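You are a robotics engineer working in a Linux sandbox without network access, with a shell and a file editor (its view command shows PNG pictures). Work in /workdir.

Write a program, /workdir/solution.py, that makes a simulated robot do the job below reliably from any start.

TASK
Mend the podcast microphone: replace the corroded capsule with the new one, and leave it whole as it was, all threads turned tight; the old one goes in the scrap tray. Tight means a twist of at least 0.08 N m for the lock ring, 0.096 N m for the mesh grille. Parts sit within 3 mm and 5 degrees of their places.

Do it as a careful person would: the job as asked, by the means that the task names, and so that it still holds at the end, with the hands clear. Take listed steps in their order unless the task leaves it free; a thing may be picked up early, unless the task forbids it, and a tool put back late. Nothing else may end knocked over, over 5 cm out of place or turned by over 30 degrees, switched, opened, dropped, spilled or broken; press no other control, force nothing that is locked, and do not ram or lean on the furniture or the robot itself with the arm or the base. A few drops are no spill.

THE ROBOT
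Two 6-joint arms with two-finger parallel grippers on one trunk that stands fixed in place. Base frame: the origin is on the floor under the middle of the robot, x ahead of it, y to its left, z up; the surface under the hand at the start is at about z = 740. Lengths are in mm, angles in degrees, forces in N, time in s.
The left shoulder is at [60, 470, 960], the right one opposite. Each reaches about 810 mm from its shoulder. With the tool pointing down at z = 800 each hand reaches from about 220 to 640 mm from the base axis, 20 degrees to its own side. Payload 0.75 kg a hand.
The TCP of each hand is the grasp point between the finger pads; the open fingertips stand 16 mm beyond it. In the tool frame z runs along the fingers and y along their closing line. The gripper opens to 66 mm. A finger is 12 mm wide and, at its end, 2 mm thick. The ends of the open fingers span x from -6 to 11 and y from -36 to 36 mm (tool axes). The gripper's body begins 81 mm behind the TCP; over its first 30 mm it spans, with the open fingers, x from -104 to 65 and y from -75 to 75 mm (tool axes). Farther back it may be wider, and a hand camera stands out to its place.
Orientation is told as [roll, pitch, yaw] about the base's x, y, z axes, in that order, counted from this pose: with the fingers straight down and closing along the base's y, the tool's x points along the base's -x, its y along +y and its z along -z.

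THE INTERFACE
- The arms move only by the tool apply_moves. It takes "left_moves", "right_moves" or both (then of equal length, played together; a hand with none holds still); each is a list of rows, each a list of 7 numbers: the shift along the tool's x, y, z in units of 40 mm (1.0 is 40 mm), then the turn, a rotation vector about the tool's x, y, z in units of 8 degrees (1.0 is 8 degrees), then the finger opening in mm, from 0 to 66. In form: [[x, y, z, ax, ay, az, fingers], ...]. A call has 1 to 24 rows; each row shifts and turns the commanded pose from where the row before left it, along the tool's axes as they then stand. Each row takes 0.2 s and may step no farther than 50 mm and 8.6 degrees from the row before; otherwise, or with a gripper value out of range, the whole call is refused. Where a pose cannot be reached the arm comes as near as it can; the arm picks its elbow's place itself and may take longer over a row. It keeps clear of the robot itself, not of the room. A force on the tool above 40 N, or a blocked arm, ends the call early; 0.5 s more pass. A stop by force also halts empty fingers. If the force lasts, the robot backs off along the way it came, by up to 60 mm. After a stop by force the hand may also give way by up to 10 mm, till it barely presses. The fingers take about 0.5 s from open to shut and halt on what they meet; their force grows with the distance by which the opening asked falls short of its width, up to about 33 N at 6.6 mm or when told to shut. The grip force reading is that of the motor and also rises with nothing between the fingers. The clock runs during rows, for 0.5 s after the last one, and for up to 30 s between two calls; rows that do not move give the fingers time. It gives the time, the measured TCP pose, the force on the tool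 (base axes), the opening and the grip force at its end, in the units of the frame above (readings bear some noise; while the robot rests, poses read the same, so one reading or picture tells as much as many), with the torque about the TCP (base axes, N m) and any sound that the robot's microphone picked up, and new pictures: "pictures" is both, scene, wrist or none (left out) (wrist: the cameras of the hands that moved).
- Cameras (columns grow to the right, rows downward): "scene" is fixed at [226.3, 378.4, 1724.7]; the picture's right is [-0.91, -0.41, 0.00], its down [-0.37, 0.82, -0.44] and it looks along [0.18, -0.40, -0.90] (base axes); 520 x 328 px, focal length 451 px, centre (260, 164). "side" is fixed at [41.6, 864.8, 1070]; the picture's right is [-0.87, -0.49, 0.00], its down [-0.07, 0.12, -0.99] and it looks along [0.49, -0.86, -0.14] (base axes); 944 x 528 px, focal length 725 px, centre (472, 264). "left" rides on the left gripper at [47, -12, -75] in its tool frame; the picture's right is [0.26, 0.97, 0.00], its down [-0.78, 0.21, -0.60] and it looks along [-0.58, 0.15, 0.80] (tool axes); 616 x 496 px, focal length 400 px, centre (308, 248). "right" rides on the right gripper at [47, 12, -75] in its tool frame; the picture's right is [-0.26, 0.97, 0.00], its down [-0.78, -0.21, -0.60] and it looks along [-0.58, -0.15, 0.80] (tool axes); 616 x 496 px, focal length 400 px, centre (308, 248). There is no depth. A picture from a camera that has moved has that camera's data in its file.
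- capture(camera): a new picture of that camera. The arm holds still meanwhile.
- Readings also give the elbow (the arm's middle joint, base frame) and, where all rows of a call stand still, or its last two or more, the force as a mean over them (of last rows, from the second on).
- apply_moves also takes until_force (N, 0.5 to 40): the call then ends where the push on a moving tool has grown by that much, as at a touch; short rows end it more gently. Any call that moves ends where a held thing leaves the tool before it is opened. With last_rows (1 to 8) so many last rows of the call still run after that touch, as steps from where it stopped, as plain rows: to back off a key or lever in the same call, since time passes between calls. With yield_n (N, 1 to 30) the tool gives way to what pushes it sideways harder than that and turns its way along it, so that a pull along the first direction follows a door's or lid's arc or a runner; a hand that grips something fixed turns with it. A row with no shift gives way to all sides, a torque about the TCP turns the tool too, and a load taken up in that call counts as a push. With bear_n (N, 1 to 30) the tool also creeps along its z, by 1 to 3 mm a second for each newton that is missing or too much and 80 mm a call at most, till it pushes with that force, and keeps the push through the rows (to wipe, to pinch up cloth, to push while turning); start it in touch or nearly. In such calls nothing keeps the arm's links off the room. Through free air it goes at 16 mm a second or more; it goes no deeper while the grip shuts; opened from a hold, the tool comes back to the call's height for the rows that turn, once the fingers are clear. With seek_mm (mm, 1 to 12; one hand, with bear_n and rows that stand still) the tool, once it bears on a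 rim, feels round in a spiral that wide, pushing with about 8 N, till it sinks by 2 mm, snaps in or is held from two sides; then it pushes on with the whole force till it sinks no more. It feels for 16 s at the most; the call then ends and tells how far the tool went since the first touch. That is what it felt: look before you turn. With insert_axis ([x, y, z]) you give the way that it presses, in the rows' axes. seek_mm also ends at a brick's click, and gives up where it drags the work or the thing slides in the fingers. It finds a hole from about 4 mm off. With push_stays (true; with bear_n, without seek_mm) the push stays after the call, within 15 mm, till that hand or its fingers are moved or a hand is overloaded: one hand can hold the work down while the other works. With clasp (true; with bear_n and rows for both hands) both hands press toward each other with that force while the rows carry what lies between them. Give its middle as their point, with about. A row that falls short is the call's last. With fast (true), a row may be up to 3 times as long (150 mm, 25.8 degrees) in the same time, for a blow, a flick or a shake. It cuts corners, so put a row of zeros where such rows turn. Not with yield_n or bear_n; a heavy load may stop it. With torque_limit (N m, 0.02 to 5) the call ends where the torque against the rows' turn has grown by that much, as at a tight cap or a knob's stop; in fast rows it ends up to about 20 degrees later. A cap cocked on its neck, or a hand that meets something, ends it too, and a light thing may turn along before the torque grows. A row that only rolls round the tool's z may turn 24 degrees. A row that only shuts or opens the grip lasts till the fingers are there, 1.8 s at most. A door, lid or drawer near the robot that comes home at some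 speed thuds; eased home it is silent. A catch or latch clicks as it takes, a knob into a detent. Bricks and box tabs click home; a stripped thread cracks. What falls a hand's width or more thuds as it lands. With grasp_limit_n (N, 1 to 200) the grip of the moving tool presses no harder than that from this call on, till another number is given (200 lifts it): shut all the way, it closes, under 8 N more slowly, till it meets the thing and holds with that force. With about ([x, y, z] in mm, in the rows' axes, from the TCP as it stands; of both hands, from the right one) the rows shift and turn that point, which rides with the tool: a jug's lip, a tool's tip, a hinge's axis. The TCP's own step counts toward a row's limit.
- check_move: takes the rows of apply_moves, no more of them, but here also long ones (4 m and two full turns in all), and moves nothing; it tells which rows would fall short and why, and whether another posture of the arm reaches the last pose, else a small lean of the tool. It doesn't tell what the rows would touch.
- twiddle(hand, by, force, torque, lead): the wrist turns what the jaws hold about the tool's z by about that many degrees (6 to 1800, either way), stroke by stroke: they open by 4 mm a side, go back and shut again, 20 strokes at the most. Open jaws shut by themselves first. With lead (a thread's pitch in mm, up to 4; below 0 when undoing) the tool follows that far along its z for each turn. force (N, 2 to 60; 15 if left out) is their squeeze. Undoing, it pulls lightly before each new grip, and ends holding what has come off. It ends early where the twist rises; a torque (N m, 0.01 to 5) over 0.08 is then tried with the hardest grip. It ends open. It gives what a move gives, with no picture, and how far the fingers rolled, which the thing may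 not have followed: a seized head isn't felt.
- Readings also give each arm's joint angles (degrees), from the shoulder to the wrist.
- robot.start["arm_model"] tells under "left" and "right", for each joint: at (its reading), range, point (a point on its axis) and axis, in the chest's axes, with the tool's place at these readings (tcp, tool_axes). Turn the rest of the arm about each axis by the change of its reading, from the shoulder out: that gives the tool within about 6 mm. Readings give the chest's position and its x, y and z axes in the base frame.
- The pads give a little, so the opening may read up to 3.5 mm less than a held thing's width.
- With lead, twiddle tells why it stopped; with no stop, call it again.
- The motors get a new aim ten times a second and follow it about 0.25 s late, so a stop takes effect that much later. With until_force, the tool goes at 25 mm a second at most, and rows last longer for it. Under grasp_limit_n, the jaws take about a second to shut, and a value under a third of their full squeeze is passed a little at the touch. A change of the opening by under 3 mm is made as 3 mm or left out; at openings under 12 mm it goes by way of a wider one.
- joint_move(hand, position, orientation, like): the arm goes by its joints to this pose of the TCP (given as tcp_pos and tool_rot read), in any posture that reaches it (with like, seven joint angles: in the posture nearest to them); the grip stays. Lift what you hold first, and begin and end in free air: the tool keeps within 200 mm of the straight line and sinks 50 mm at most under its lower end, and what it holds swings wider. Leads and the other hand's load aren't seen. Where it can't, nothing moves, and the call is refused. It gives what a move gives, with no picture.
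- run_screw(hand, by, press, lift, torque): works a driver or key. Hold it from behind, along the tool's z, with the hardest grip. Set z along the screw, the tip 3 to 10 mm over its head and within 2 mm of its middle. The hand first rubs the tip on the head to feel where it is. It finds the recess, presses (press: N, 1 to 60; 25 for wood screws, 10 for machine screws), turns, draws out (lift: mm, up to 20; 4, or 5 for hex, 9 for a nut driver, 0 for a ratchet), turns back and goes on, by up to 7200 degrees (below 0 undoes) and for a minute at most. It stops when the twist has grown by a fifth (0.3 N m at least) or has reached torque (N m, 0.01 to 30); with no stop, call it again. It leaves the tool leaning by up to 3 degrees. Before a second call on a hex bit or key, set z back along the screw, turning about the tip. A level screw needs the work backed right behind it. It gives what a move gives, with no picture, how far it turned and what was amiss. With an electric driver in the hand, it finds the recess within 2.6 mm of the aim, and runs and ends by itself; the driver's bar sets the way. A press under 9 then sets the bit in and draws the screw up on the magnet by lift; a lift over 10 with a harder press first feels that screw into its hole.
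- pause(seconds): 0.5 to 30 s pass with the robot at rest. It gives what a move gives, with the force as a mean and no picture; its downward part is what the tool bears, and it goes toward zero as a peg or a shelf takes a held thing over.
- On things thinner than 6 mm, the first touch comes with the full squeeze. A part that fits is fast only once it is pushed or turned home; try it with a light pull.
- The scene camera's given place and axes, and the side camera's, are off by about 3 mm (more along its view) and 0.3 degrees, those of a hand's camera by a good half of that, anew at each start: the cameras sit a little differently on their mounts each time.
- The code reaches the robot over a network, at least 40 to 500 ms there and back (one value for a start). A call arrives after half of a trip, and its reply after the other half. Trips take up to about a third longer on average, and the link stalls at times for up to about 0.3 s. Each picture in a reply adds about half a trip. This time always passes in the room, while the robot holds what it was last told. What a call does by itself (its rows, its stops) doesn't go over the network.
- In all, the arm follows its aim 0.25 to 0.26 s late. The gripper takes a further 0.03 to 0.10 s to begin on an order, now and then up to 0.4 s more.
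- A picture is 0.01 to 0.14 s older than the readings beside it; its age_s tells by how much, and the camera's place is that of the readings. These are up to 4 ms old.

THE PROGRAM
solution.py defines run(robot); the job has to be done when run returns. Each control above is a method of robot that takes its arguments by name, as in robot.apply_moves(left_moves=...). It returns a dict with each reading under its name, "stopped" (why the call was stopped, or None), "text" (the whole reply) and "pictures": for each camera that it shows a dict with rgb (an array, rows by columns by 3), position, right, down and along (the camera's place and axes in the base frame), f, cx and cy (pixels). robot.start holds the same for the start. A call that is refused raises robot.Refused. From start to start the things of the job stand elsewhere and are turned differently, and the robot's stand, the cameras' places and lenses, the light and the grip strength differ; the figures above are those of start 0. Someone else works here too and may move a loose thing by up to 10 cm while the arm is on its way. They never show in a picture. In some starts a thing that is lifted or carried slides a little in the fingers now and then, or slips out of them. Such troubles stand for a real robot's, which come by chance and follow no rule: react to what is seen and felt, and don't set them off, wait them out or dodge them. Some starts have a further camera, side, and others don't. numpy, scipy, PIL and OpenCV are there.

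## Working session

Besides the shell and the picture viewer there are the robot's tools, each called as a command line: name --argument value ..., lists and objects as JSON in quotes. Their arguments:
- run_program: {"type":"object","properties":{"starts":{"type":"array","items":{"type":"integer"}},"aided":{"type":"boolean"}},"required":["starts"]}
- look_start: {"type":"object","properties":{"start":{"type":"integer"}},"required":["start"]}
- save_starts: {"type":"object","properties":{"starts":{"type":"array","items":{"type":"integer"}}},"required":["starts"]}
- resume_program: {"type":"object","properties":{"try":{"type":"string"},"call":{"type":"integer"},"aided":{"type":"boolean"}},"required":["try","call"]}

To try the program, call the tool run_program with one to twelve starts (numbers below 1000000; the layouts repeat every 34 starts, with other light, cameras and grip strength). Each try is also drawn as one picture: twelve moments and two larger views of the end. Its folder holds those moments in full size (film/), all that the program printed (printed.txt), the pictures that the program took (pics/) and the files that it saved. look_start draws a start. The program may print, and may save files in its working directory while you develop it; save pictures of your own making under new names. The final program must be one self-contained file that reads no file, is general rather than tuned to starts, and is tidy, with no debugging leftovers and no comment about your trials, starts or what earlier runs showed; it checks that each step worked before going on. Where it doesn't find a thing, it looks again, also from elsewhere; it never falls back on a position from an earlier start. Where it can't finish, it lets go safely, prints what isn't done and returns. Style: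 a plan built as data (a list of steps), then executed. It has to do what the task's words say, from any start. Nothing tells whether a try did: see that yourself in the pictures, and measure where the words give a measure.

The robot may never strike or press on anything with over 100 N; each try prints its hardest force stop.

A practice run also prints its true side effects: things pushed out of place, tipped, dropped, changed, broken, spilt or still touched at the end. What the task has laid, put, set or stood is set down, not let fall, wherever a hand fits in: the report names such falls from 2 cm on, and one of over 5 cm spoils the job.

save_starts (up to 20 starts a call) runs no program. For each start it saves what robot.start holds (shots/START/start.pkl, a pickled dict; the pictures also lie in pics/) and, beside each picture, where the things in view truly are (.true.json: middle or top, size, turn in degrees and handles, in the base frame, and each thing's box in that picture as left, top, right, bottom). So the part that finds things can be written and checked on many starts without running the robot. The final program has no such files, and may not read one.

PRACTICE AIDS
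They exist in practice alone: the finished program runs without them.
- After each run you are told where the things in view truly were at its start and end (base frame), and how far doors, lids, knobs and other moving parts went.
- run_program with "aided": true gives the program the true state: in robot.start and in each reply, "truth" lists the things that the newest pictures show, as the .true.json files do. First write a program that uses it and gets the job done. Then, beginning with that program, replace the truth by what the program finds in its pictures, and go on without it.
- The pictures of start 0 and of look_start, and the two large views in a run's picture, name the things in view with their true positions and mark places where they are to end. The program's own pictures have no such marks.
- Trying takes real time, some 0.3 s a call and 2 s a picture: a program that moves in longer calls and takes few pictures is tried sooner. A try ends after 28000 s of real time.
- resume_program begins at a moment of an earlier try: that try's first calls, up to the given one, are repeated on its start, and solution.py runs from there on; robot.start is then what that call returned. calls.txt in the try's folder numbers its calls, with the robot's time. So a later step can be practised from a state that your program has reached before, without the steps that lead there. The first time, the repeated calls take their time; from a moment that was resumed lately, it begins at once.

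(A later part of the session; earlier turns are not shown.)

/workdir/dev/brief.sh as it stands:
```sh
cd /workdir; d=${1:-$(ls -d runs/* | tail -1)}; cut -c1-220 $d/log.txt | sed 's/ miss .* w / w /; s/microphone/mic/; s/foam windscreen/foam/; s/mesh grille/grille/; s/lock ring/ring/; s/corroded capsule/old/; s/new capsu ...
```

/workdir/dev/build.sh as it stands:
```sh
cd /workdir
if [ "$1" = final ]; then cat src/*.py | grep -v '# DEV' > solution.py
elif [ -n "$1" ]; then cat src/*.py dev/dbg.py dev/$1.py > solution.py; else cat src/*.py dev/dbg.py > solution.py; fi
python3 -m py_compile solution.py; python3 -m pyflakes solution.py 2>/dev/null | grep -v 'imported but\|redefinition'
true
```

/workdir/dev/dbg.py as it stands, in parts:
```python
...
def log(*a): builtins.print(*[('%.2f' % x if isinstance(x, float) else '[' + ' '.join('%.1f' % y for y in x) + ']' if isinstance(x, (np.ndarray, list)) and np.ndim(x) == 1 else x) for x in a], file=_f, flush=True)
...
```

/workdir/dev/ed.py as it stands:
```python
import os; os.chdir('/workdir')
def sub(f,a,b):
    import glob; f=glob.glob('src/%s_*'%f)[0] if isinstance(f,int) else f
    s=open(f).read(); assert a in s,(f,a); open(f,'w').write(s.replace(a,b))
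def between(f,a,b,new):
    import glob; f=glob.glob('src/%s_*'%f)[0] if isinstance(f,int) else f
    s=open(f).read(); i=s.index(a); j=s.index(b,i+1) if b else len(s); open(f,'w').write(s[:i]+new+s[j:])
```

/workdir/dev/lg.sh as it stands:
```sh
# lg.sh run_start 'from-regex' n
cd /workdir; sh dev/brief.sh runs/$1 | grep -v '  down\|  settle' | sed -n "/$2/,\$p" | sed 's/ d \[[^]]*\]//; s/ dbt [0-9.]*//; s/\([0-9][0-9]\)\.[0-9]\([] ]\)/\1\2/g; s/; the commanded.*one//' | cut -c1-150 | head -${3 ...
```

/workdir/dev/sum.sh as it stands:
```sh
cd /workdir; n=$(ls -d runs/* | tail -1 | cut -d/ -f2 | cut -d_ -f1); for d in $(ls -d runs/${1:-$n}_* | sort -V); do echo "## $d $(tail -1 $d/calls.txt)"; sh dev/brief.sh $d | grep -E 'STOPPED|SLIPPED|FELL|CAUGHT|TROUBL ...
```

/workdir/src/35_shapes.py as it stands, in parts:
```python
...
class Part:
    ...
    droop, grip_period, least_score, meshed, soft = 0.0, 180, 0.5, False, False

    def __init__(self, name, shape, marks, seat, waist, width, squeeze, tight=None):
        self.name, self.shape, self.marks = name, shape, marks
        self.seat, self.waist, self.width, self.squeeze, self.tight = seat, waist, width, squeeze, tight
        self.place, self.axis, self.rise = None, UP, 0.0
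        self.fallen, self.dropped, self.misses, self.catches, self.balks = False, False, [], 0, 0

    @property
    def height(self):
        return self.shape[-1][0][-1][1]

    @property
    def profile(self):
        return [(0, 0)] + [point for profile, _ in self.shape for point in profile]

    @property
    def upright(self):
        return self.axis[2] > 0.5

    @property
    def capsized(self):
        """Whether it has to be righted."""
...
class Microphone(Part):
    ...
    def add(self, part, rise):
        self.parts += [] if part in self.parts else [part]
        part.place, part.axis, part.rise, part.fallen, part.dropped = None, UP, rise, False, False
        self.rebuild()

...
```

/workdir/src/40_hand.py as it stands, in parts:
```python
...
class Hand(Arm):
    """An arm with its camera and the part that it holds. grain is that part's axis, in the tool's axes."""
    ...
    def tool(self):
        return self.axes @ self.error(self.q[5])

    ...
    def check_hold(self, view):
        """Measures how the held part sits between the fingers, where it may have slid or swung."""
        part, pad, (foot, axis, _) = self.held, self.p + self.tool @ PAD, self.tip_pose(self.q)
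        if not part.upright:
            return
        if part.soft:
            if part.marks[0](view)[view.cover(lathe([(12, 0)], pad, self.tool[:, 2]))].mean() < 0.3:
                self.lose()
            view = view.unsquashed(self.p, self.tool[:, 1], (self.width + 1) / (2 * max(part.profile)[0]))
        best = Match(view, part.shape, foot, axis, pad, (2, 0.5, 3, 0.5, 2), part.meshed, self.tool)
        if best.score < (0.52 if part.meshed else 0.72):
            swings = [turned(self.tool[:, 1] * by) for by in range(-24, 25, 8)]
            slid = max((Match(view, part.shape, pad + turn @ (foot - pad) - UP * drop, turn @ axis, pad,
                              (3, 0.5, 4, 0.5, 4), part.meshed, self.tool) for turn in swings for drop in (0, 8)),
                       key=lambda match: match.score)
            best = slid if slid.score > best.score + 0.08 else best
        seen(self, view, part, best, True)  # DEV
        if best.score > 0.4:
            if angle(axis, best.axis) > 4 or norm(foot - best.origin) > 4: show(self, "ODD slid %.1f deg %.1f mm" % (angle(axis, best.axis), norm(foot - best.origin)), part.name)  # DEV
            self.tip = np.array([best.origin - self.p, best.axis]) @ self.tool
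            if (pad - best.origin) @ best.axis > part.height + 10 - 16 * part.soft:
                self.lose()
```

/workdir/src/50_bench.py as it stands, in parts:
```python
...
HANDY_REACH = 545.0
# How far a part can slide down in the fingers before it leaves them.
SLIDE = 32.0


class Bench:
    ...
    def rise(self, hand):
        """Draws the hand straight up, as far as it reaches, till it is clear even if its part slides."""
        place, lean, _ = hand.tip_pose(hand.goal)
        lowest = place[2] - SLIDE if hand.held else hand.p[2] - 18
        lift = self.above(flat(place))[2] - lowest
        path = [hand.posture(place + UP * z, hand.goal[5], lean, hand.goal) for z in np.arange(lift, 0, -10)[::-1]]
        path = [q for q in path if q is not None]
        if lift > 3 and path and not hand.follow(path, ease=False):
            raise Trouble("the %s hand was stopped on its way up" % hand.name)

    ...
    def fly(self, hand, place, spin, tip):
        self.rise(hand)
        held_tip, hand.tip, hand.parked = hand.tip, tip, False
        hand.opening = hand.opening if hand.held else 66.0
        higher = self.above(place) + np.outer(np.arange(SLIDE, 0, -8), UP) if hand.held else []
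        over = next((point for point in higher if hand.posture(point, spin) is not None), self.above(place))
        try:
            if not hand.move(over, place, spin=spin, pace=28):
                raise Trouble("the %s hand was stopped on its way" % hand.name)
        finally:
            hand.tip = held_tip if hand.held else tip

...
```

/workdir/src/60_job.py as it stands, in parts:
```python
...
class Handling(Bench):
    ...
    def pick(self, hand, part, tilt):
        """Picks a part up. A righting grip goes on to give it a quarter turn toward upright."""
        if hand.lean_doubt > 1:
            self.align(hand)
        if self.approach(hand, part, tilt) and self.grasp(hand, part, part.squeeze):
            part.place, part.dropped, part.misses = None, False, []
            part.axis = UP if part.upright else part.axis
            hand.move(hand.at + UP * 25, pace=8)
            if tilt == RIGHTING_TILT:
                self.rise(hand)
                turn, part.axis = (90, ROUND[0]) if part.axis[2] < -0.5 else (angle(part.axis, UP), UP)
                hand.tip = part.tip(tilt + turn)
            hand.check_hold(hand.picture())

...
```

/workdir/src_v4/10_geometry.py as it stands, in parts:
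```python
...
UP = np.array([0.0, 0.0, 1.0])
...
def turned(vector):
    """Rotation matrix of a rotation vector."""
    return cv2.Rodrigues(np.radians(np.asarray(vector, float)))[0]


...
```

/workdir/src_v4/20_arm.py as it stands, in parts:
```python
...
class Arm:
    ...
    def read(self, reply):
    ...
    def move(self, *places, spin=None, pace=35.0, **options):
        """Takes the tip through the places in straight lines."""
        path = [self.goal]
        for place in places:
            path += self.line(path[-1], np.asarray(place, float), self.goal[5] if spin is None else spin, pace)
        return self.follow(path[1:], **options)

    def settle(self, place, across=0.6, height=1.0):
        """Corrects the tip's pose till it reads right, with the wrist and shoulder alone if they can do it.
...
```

```bash
cd /workdir; for d in runs/061_*; do echo "## $d"; sh dev/lg.sh ${d#runs/} 'forced' 200 | grep 'hold\|lifted\|SLIP\|set down\|TROUBLE\|RETRY\|in the way\|FELL\|^way'; done
```

```text
## runs/061_start1023
  #35 hold foam [7.1 -0.0 60] [-5.3 0.1] score 0.91
RETRY the foam has slipped from the fingers
SLIPPED t87 at [532 115 920] w 54  T micro 528 119 796 y-100 t0 | foam 529 118 951 y-100 t5
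FELL None [0.0 0.0 1.0] T foam 531 118 899 y-100 t9
way foam left 15 cramp 0.00
  #40 hold foam [13 -0.4 56] [-20 0.5] score 0.89
lifted t135 at [529 117 919] w 54  T micro 528 119 796 y-100 t0 | foam 531 117 951 y-100 t7
  #41 hold foam [14 -0.5 56] [-20 0.7] score 0.93
set down t159 at [368 201 738] w 65  T foam 368 207 769 y-71 t0 | micro 528 119 796 y-100 t0
way grille left 0 cramp 0.00
  #53 hold grille [4.0 0.2 59] [-0.4 -0.1] score 0.42
lifted t309 at [500 146 895] w 40  T micro 499 146 796 y-100 t0 | grille 499 147 928 y95 t0
  #54 hold grille [4.9 0.3 64] [-0.2 -0.1] score 0.74
set down t334 at [513 290 738] w 55  T grille 511 292 769 y105 t0 | micro 499 146 796 y-100 t0
## runs/061_start1037
  #15 hold foam [11 0.1 58] [-10 0.0] score 0.95
lifted t76 at [504 87 922] w 54  T micro 504 89 796 y-107 t0 | foam 504 89 952 y-107 t0
  #16 hold foam [11 0.1 58] [-10 0.0] score 0.95
set down t99 at [344 172 739] w 66  T foam 344 173 769 y-111 t0 | micro 504 89 796 y-107 t0
way grille left 0 cramp 0.00
  #28 hold grille [3.4 -0.4 57] [-0.5 0.6] score 0.60
lifted t255 at [474 111 898] w 39  T micro 475 113 796 y-107 t0 | grille 475 114 929 y80 t1
  #29 hold grille [3.3 -0.7 57] [-0.1 0.9] score 0.72
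set down t279 at [527 246 739] w 55  T grille 528 247 769 y94 t0 | micro 475 113 796 y-107 t0
## runs/061_start1048
  #39 hold foam [3.9 0.4 58] [-0.9 -0.5] score 0.97
lifted t95 at [399 138 923] w 53  T micro 401 138 796 y-97 t0 | foam 404 139 949 y-98 t1
  #40 hold foam [3.8 0.5 59] [-0.6 -0.7] score 0.96
set down t119 at [346 270 741] w 65  T foam 345 270 769 y-83 t0 | micro 401 138 796 y-97 t0
way grille left 0 cramp 0.00
  #49 hold grille [3.7 0.0 56] [0.1 0.1] score 0.49
lifted t245 at [398 137 897] w 39  T micro 401 138 796 y-97 t0 | grille 403 139 924 y82 t0
  #50 hold grille [3.5 0.1 57] [-0.1 0.1] score 0.67
set down t270 at [462 266 741] w 55  T grille 460 265 769 y101 t0 | micro 401 138 796 y-97 t0
## runs/061_start1049
  #15 hold foam [4.6 0.9 59] [-1.9 -0.6] score 0.84
lifted t81 at [560 212 920] w 54  T micro 562 211 796 y-92 t0 | foam 560 211 948 y-92 t2
  #16 hold foam [4.2 1.5 59] [-1.6 -1.5] score 0.90
set down t109 at [412 160 742] w 66  T foam 413 162 769 y5 t0 | micro 562 211 796 y-92 t0
way grille left 0 cramp 0.00
  #28 hold grille [3.3 0.1 57] [0.3 -0.0] score 0.62
lifted t273 at [543 220 897] w 40  T micro 543 220 796 y-92 t0 | grille 543 219 925 y102 t0
  #29 hold grille [3.2 0.1 57] [0.2 0.1] score 0.77
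set down t299 at [535 362 739] w 56  T grille 534 363 769 y118 t0 | micro 543 220 796 y-92 t0
```

```bash
cd /workdir && cat > /tmp/e.py <<'E'
exec(open('/workdir/dev/ed.py').read())
sub(50,'''# How far a part can slide down in the fingers before it leaves them.
SLIDE = 32.0
''','')
sub(50,'place[2] - SLIDE if hand.held','place[2] - hand.held.slide if hand.held')
sub(50,'np.arange(SLIDE, 0, -8)','np.arange(hand.held.slide, 0, -8)')
sub(35,'''    @property
    def headroom(self):''','''    @property
    def slide(self):
        """How far it can slide down in the fingers before it leaves them."""
        return self.height - self.waist + 5

    @property
    def headroom(self):''')
sub(40,'''            swings = [turned(self.tool[:, 1] * by) for by in range(-24, 25, 8)]
''','''            swings, drops = [turned(self.tool[:, 1] * by) for by in range(-24, 25, 8)], np.arange(0, part.slide, 8)[:4]
''')
sub(40,'for turn in swings for drop in (0, 8)),','for turn in swings for drop in drops),')
sub(40,'part.height + 10 - 16 * part.soft:','part.height + (-1 if part.soft else 10):')
sub(60,'hand.move(hand.at + UP * 25, pace=8)','hand.move(hand.at + UP * 30, pace=8)')
E
python3 /tmp/e.py && cat > dev/p14.py <<'E'

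_close = Hand.close_on
_done = set()
def close_on(self, part, target, squeeze):
    key = part.name, target[2] > 800
    if squeeze < 100 and part.height < 100 and key not in _done and part.upright:
        _done.add(key)
        by = {'mesh': 22, 'foam': 18, 'corr': 10, 'new ': 10, 'lock': 6}[part.name[:4]]
        self.move(self.at + UP * by, pace=8); self.settle(target + UP * by)
        target = target + UP * by
        log('forced high grip')
    return _close(self, part, target, squeeze)
Hand.close_on = close_on
E
sh dev/build.sh p14
```

```text
(no output)
```

run_program --starts '[1048,1049,1023,1040,1041]' --aided true

```text
start 1048: the program ran to its end; ended at 1102 s after 633 calls; force stops 0; side effects: none; picture: runs/062_start1048/film.png
truly, at the start (base frame, mm): podcast microphone middle [401.0, 138.0, 796.0], turned -97.0 degrees; new capsule middle [281.0, -146.0, 755.0], turned -102.0 degrees; foam windscreen middle [401.0, 138.0, 876.0], turned -97.0 degrees; mesh grille middle [401.0, 138.0, 864.0], turned -97.0 degrees; scrap tray top [406.0, -82.0, 744.0], turned 103.0 degrees; capsule holder middle [312.0, -90.0, 746.0], turned 90.0 degrees; scrap tray middle [406.0, -82.0, 753.0], turned 103.0 degrees; orange keycap middle [372.0, 406.0, 745.0], turned -99.0 degrees; jog wheel middle [492.0, 400.0, 748.0], turned 90.0 degrees; black keycap middle [312.0, 406.0, 745.0], turned -84.0 degrees; green keycap middle [432.0, 458.0, 745.0], turned -90.0 degrees; blue keycap middle [372.0, 458.0, 745.0], turned -84.0 degrees; leaflet middle [661.0, 123.0, 873.0], turned -103.0 degrees; purple keycap middle [312.0, 458.0, 745.0], turned -92.0 degrees; yellow keycap middle [432.0, 510.0, 745.0], turned -92.0 degrees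; white keycap middle [372.0, 510.0, 745.0], turned -99.0 degrees
truly, at the end (base frame, mm): podcast microphone middle [402.0, 137.0, 796.0], turned -98.0 degrees; new capsule middle [402.0, 137.0, 859.0], turned -78.0 degrees; foam windscreen middle [402.0, 137.0, 876.0], turned -97.0 degrees; mesh grille middle [402.0, 137.0, 864.0], turned 81.0 degrees; corroded capsule middle [398.0, -98.0, 759.0], turned -115.0 degrees; scrap tray top [406.0, -82.0, 744.0], turned 103.0 degrees; red keycap middle [312.0, 510.0, 745.0], turned -94.0 degrees; red plug middle [358.0, -515.0, 745.0], turned 90.0 degrees; white keycap middle [372.0, 510.0, 745.0], turned -99.0 degrees; purple keycap middle [312.0, 458.0, 745.0], turned -92.0 degrees; keypad case middle [412.0, 660.0, 757.0], turned -90.0 degrees; red plug middle [358.0, -475.0, 745.0], turned 90.0 degrees; blue keycap middle [372.0, 458.0, 745.0], turned -84.0 degrees; yellow keycap middle [432.0, 510.0, 745.0], turned -92.0 degrees; black keycap middle [312.0, 406.0, 745.0], turned -84.0 degrees; green keycap middle [432.0, 458.0, 745.0], turned -90.0 degrees
Trying again, because the mesh grille has slipped from the fingers.
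The microphone is mended.

start 1049: the program ran to its end; ended at 1668 s after 930 calls; force stops 0; side effects: mic capsule old was dropped, not set down; picture: runs/062_start1049/film.png
truly, at the start (base frame, mm): podcast microphone middle [562.0, 211.0, 796.0], turned -92.0 degrees; new capsule middle [403.0, -47.0, 755.0], turned 121.0 degrees; foam windscreen middle [562.0, 211.0, 876.0], turned -92.0 degrees; mesh grille middle [562.0, 211.0, 864.0], turned -92.0 degrees; scrap tray top [525.0, 21.0, 744.0], turned 167.0 degrees; capsule holder middle [412.0, 10.0, 746.0], turned 90.0 degrees; scrap tray middle [525.0, 21.0, 753.0], turned 167.0 degrees; red plug middle [458.0, -375.0, 745.0], turned 90.0 degrees
truly, at the end (base frame, mm): podcast microphone middle [542.0, 222.0, 796.0], turned -93.0 degrees; new capsule middle [542.0, 222.0, 859.0], turned 149.0 degrees; foam windscreen middle [542.0, 221.0, 876.0], turned 22.0 degrees; mesh grille middle [542.0, 222.0, 864.0], turned -104.0 degrees; corroded capsule middle [487.0, 15.0, 756.0], turned -116.0 degrees; scrap tray top [523.0, 19.0, 744.0], turned 167.0 degrees; red keycap middle [412.0, 610.0, 745.0], turned -94.0 degrees; purple keycap middle [412.0, 558.0, 745.0], turned -92.0 degrees; black keycap middle [412.0, 506.0, 745.0], turned -84.0 degrees; white keycap middle [472.0, 610.0, 745.0], turned -99.0 degrees; blue keycap middle [472.0, 558.0, 745.0], turned -84.0 degrees; orange keycap middle [472.0, 506.0, 745.0], turned -99.0 degrees; red plug middle [458.0, -415.0, 745.0], turned 90.0 degrees; yellow keycap middle [532.0, 610.0, 745.0], turned -92.0 degrees; green keycap middle [532.0, 558.0, 745.0], turned -90.0 degrees; red plug middle [458.0, -375.0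, 745.0], turned 90.0 degrees
Trying again, because the corroded capsule has slipped from the fingers.
Trying again, because the mesh grille has slipped from the fingers.
The microphone is mended.

start 1023: the program ran to its end; ended at 1052 s after 668 calls; force stops 0; side effects: none; picture: runs/062_start1023/film.png
truly, at the start (base frame, mm): podcast microphone middle [528.0, 119.0, 796.0], turned -100.0 degrees; new capsule middle [292.0, -166.0, 755.0], turned -122.0 degrees; foam windscreen middle [528.0, 119.0, 876.0], turned -100.0 degrees; mesh grille middle [528.0, 119.0, 864.0], turned -100.0 degrees; scrap tray top [343.0, 6.0, 744.0], turned 100.0 degrees; capsule holder middle [362.0, -90.0, 746.0], turned 90.0 degrees; scrap tray middle [343.0, 6.0, 753.0], turned 100.0 degrees; black keycap middle [362.0, 406.0, 745.0], turned -84.0 degrees; orange keycap middle [422.0, 406.0, 745.0], turned -99.0 degrees; purple keycap middle [362.0, 458.0, 745.0], turned -92.0 degrees; blue keycap middle [422.0, 458.0, 745.0], turned -84.0 degrees; leaflet middle [714.0, 88.0, 873.0], turned -89.0 degrees; jog wheel middle [542.0, 400.0, 748.0], turned 90.0 degrees; green keycap middle [482.0, 458.0, 745.0], turned -90.0 degrees
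truly, at the end (base frame, mm): podcast microphone middle [521.0, 130.0, 796.0], turned -96.0 degrees; new capsule middle [521.0, 129.0, 859.0], turned -119.0 degrees; foam windscreen middle [521.0, 129.0, 876.0], turned -101.0 degrees; mesh grille middle [521.0, 130.0, 864.0], turned 80.0 degrees; corroded capsule middle [350.0, 6.0, 759.0], turned -120.0 degrees; scrap tray top [343.0, 5.0, 744.0], turned 99.0 degrees; red keycap middle [362.0, 510.0, 745.0], turned -94.0 degrees; red plug middle [408.0, -515.0, 745.0], turned 90.0 degrees; purple keycap middle [362.0, 458.0, 745.0], turned -92.0 degrees; white keycap middle [422.0, 510.0, 745.0], turned -99.0 degrees; red plug middle [408.0, -475.0, 745.0], turned 90.0 degrees; keypad case middle [462.0, 660.0, 757.0], turned -90.0 degrees; blue keycap middle [422.0, 458.0, 745.0], turned -84.0 degrees; black keycap middle [362.0, 406.0, 745.0], turned -84.0 degrees; yellow keycap middle [482.0, 510.0, 745.0], turned -92.0 degrees; orange keycap middle [422.0, 406.0, 745.0], turned -99.0 degrees
The microphone is mended.

start 1040: the program ran to its end; ended at 1025 s after 614 calls; force stops 0; side effects: none; picture: runs/062_start1040/film.png
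truly, at the start (base frame, mm): podcast microphone middle [353.0, 63.0, 796.0], turned -104.0 degrees; new capsule middle [321.0, -61.0, 755.0], turned -46.0 degrees; foam windscreen middle [353.0, 63.0, 876.0], turned -104.0 degrees; mesh grille middle [353.0, 63.0, 864.0], turned -104.0 degrees; scrap tray top [542.0, 43.0, 744.0], turned -32.0 degrees; capsule holder middle [412.0, -90.0, 746.0], turned 90.0 degrees; scrap tray middle [542.0, 43.0, 753.0], turned -32.0 degrees; black keycap middle [412.0, 406.0, 745.0], turned -84.0 degrees; orange keycap middle [472.0, 406.0, 745.0], turned -99.0 degrees
truly, at the end (base frame, mm): podcast microphone middle [353.0, 62.0, 796.0], turned -105.0 degrees; new capsule middle [353.0, 62.0, 859.0], turned -39.0 degrees; foam windscreen middle [353.0, 62.0, 876.0], turned -106.0 degrees; mesh grille middle [353.0, 62.0, 864.0], turned 105.0 degrees; corroded capsule middle [549.0, 41.0, 759.0], turned -93.0 degrees; scrap tray top [542.0, 43.0, 744.0], turned -32.0 degrees; red keycap middle [412.0, 510.0, 745.0], turned -94.0 degrees; purple keycap middle [412.0, 458.0, 745.0], turned -92.0 degrees; red plug middle [458.0, -515.0, 745.0], turned 90.0 degrees; white keycap middle [472.0, 510.0, 745.0], turned -99.0 degrees; red plug middle [458.0, -475.0, 745.0], turned 90.0 degrees; black keycap middle [412.0, 406.0, 745.0], turned -84.0 degrees; blue keycap middle [472.0, 458.0, 745.0], turned -84.0 degrees; keypad case middle [512.0, 660.0, 757.0], turned -90.0 degrees; yellow keycap middle [532.0, 510.0, 745.0], turned -92.0 degrees; orange keycap middle [472.0, 406.0, 745.0], turned -99.0 degrees
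Trying again, because the mesh grille has slipped from the fingers.
The microphone is mended.

start 1041: the program ran to its end; ended at 1418 s after 767 calls; force stops 0; side effects: none; picture: runs/062_start1041/film.png
truly, at the start (base frame, mm): podcast microphone middle [483.0, 104.0, 796.0], turned -33.0 degrees; new capsule middle [382.0, -184.0, 755.0], turned -69.0 degrees; foam windscreen middle [483.0, 104.0, 876.0], turned -33.0 degrees; mesh grille middle [483.0, 104.0, 864.0], turned -33.0 degrees; scrap tray top [556.0, -63.0, 744.0], turned 146.0 degrees; capsule holder middle [412.0, -90.0, 746.0], turned 90.0 degrees; black keycap middle [412.0, 406.0, 745.0], turned -84.0 degrees; scrap tray middle [556.0, -63.0, 753.0], turned 146.0 degrees; orange keycap middle [472.0, 406.0, 745.0], turned -99.0 degrees; purple keycap middle [412.0, 458.0, 745.0], turned -92.0 degrees
truly, at the end (base frame, mm): podcast microphone middle [470.0, 118.0, 796.0], turned -34.0 degrees; new capsule middle [470.0, 118.0, 859.0], turned -60.0 degrees; foam windscreen middle [471.0, 118.0, 876.0], turned -143.0 degrees; mesh grille middle [470.0, 118.0, 864.0], turned 152.0 degrees; corroded capsule middle [563.0, -61.0, 759.0], turned -57.0 degrees; scrap tray top [557.0, -62.0, 744.0], turned 146.0 degrees; red keycap middle [412.0, 510.0, 745.0], turned -94.0 degrees; purple keycap middle [412.0, 458.0, 745.0], turned -92.0 degrees; red plug middle [458.0, -515.0, 745.0], turned 90.0 degrees; white keycap middle [472.0, 510.0, 745.0], turned -99.0 degrees; red plug middle [458.0, -475.0, 745.0], turned 90.0 degrees; black keycap middle [412.0, 406.0, 745.0], turned -84.0 degrees; blue keycap middle [472.0, 458.0, 745.0], turned -84.0 degrees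; keypad case middle [512.0, 660.0, 757.0], turned -90.0 degrees; yellow keycap middle [532.0, 510.0, 745.0], turned -92.0 degrees; orange keycap middle [472.0, 406.0, 745.0], turned -99.0 degrees
Trying again, because the corroded capsule has slipped from the fingers.
Trying again, because the foam windscreen has slipped from the fingers.
The microphone is mended.
```

```bash
cd /workdir; sh dev/sum.sh 062 | sed 's/ODD slid \([0-9.]*\) deg \([0-9.]*\) mm.* T \([a-z]*\) .*/[\3 \1d \2mm]/' | tr '\n' ' ' | sed 's/## /\n## /g' | cut -c1-1500
```

```text
## runs/062_start1023 668 1051.5 s apply_moves [foam 1.1d 18.2mm] [grille 0.0d 23.7mm] [ring 0.2d 6.0mm] [old 2.9d 9.5mm] way new left 35 cramp 0.19; [new 0.2d 10.1mm] rise 0.07; [ring 1.0d 5.7mm] rise 3.07; stroke 0.26 left 0.00; [grille 0.2d 21.7mm] rise 2.35; stroke 0.27 left 0.00; [foam 0.1d 18.4mm] rise -0.03;  
## runs/062_start1040 614 1025.2 s apply_moves [foam 0.6d 17.9mm] [grille 0.4d 22.9mm] STOPPED t225 at [367.5 206.6 888.1] w 8.2 stopped in row 8 (left hand): the held thing left the tool heard: thud  RETRY the grille has slipped from the fingers SLIPPED t226 at [367.3 206.8 888.1] w 0.0  T micro 353 62 796 y-104 t0 | grille 375 204 769 y120 t0 FELL [377.9 203.1 738.5] [0.0 0.0 1.0] T grille 375 204 769 y120 t0 [ring 0.2d 5.8mm] [old 1.0d 10.5mm] [new 0.5d 9.6mm] rise -0.23; [ring 0.1d 6.1mm] rise 3.17; stroke 0.27 left 0.00; [grille 0.4d 22.4mm] rise 2.79; stroke 0.25 left 0.00; [foam 0.5d 18.6mm] rise 0.01;  
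## runs/062_start1041 767 1418.2 s apply_moves [foam 0.7d 16.8mm] [grille 1.0d 22.5mm] [ring 0.3d 5.5mm] STOPPED t554 at [474.9 117.2 866.2] w 0.0 stopped in row 5 (left hand): the held thing left the tool  RETRY the old has slipped from the fingers SLIPPED t555 at [474.9 117.2 866.3] w 0.0  T micro 472 116 796 y-32 t0 | old 473 116 859 y-29 t0 FELL None [0.0 0.0 1.0] T old 473 116 859 y-29 t0 way old right 20 cramp 0.00; [old 0.7d 9.8mm] way new right 0 cramp 0.38; [new 6.5d 10.9mm] [new 6.5d 2.0mm] rise 0.12; [ring 0.1d 5.7mm] rise 3.11; stroke 0.27 left 0.00; [grille 0.4d 22.7mm] rise 2.70; stroke 0.29 left 0.00; [foam 0.7d 17.9mm] CAUGHT foam; [foam 14.7d 14.5mm] RETRY the foam has slipped from the fingers SLIPPED t1341 at [468.8 119.3 885.5] w 49.6  T micro 470 118 796 y-34 t0 | foam 480 110 906 y-141 t26 FELL [479.7 110.3 868.8] [0.2 -0.2 1.0] T foam 480 110 906 y-141 t26 [foam 24.1d 14.3mm] rise -0.01;  
## runs/062_start1048 633 1102.2 s apply_moves [foam 0.6d 17.6mm] STOPPED t266 at [400.5 136.6 888.8] w 0.0 stopped in row 7 (left hand): the held thing left the tool  RETRY the grille has slipped from the fingers SLIPPED t267 at [400.2 136.8 889.0] w 0.0  T micro 401 138 796 y-97 t0 | grille 401 138 867 y82 t0 FELL None [0.0 0.0 1.0] T grille 401 138 867 y82 t0 [ring 0.4d 6.1mm] [old 0.7d 10.3mm] way new left 25 cramp 0.17; [new 0.3d 9.6mm] rise -0.14; [ring 0.2d 5.2mm] rise 2.75; stroke 0.19 left 0.00; [grille 0.9d 22.5mm] rise 1.61; stroke 0.20 left 0.00; [foam 1.1d 18.2mm] rise 0.00;  
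## runs/062_start1049 930 1667.4 s apply_moves [foam 1.3d 18.6mm] [grille 2.5d 22.6mm] [ring 0.1d 5.8mm] [old 0.2d 9.8mm] STOPPED t510 at [524.9 10.4 806.2] w 0.0 stopped in row 11 (left hand): the held thing left the tool heard: thud  RETRY the old has slipped from the fingers SLIPPED t511 at [524.8 11.2 805.9] w 0.0  T micro 543 221 796 y-92 t0 FELL [485.5 8.9 743.9] [-1.0 0.2 -0.1] T old 487 15 756 y-116 t98 [new 0.5d 9.6mm] rise 0.00; [ring 0.2d 5.6mm] CAUGHT ring; rise 3.25; stroke 0.27 left 0.00; [grille 0.4d 22.2mm] STOPPED t848 at [523.3 364.3 814.9] w 2.8 stopped in row 5 (left hand): the held thing left the tool  RETRY the grille has slipped from the fingers SLIPPED t849 at [523.8 363.9 814.9] w 0.0  T micro 543 221 796 y-92 t0 | grille 502 325 761 y152 t90 FELL [501.0 322.0 740.0] [-0.5 -0.9 -0.0] T grille 502 325 761 y152 t90 [grille 3.2d 4.4mm] rise 2.80; stroke 0.26 left 0.00; [foam 1.1d 18.5mm] CAUGHT foam; [foam 0.5d 10.9mm] CAUGHT foam; [foam 1.9d 4.1mm] CAUGHT foam; [foam 1.1d 9.8mm] CAUGHT foam; [foam 0.8d 4.3mm] CAUGHT foam; [foam 4.7d 4.0mm] CAUGHT foam; [foam 8.0d 3.2mm] CAUGHT foam; CAUGHT foam; [foam 1.9d 7.1mm] rise -0.04;  
```

```bash
cd /workdir && sh dev/build.sh final && awk 'length>120' solution.py; grep -c 'DEV\|log(\"\|show(' solution.py; cp solution.py dev/final_063.py; rm -rf src_v5; cp -r src src_v5; md5sum solution.py
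```

```text
0
84091d709dd05542b3efd12fbdeb6f13  solution.py
grep: warning: stray \ before "
```

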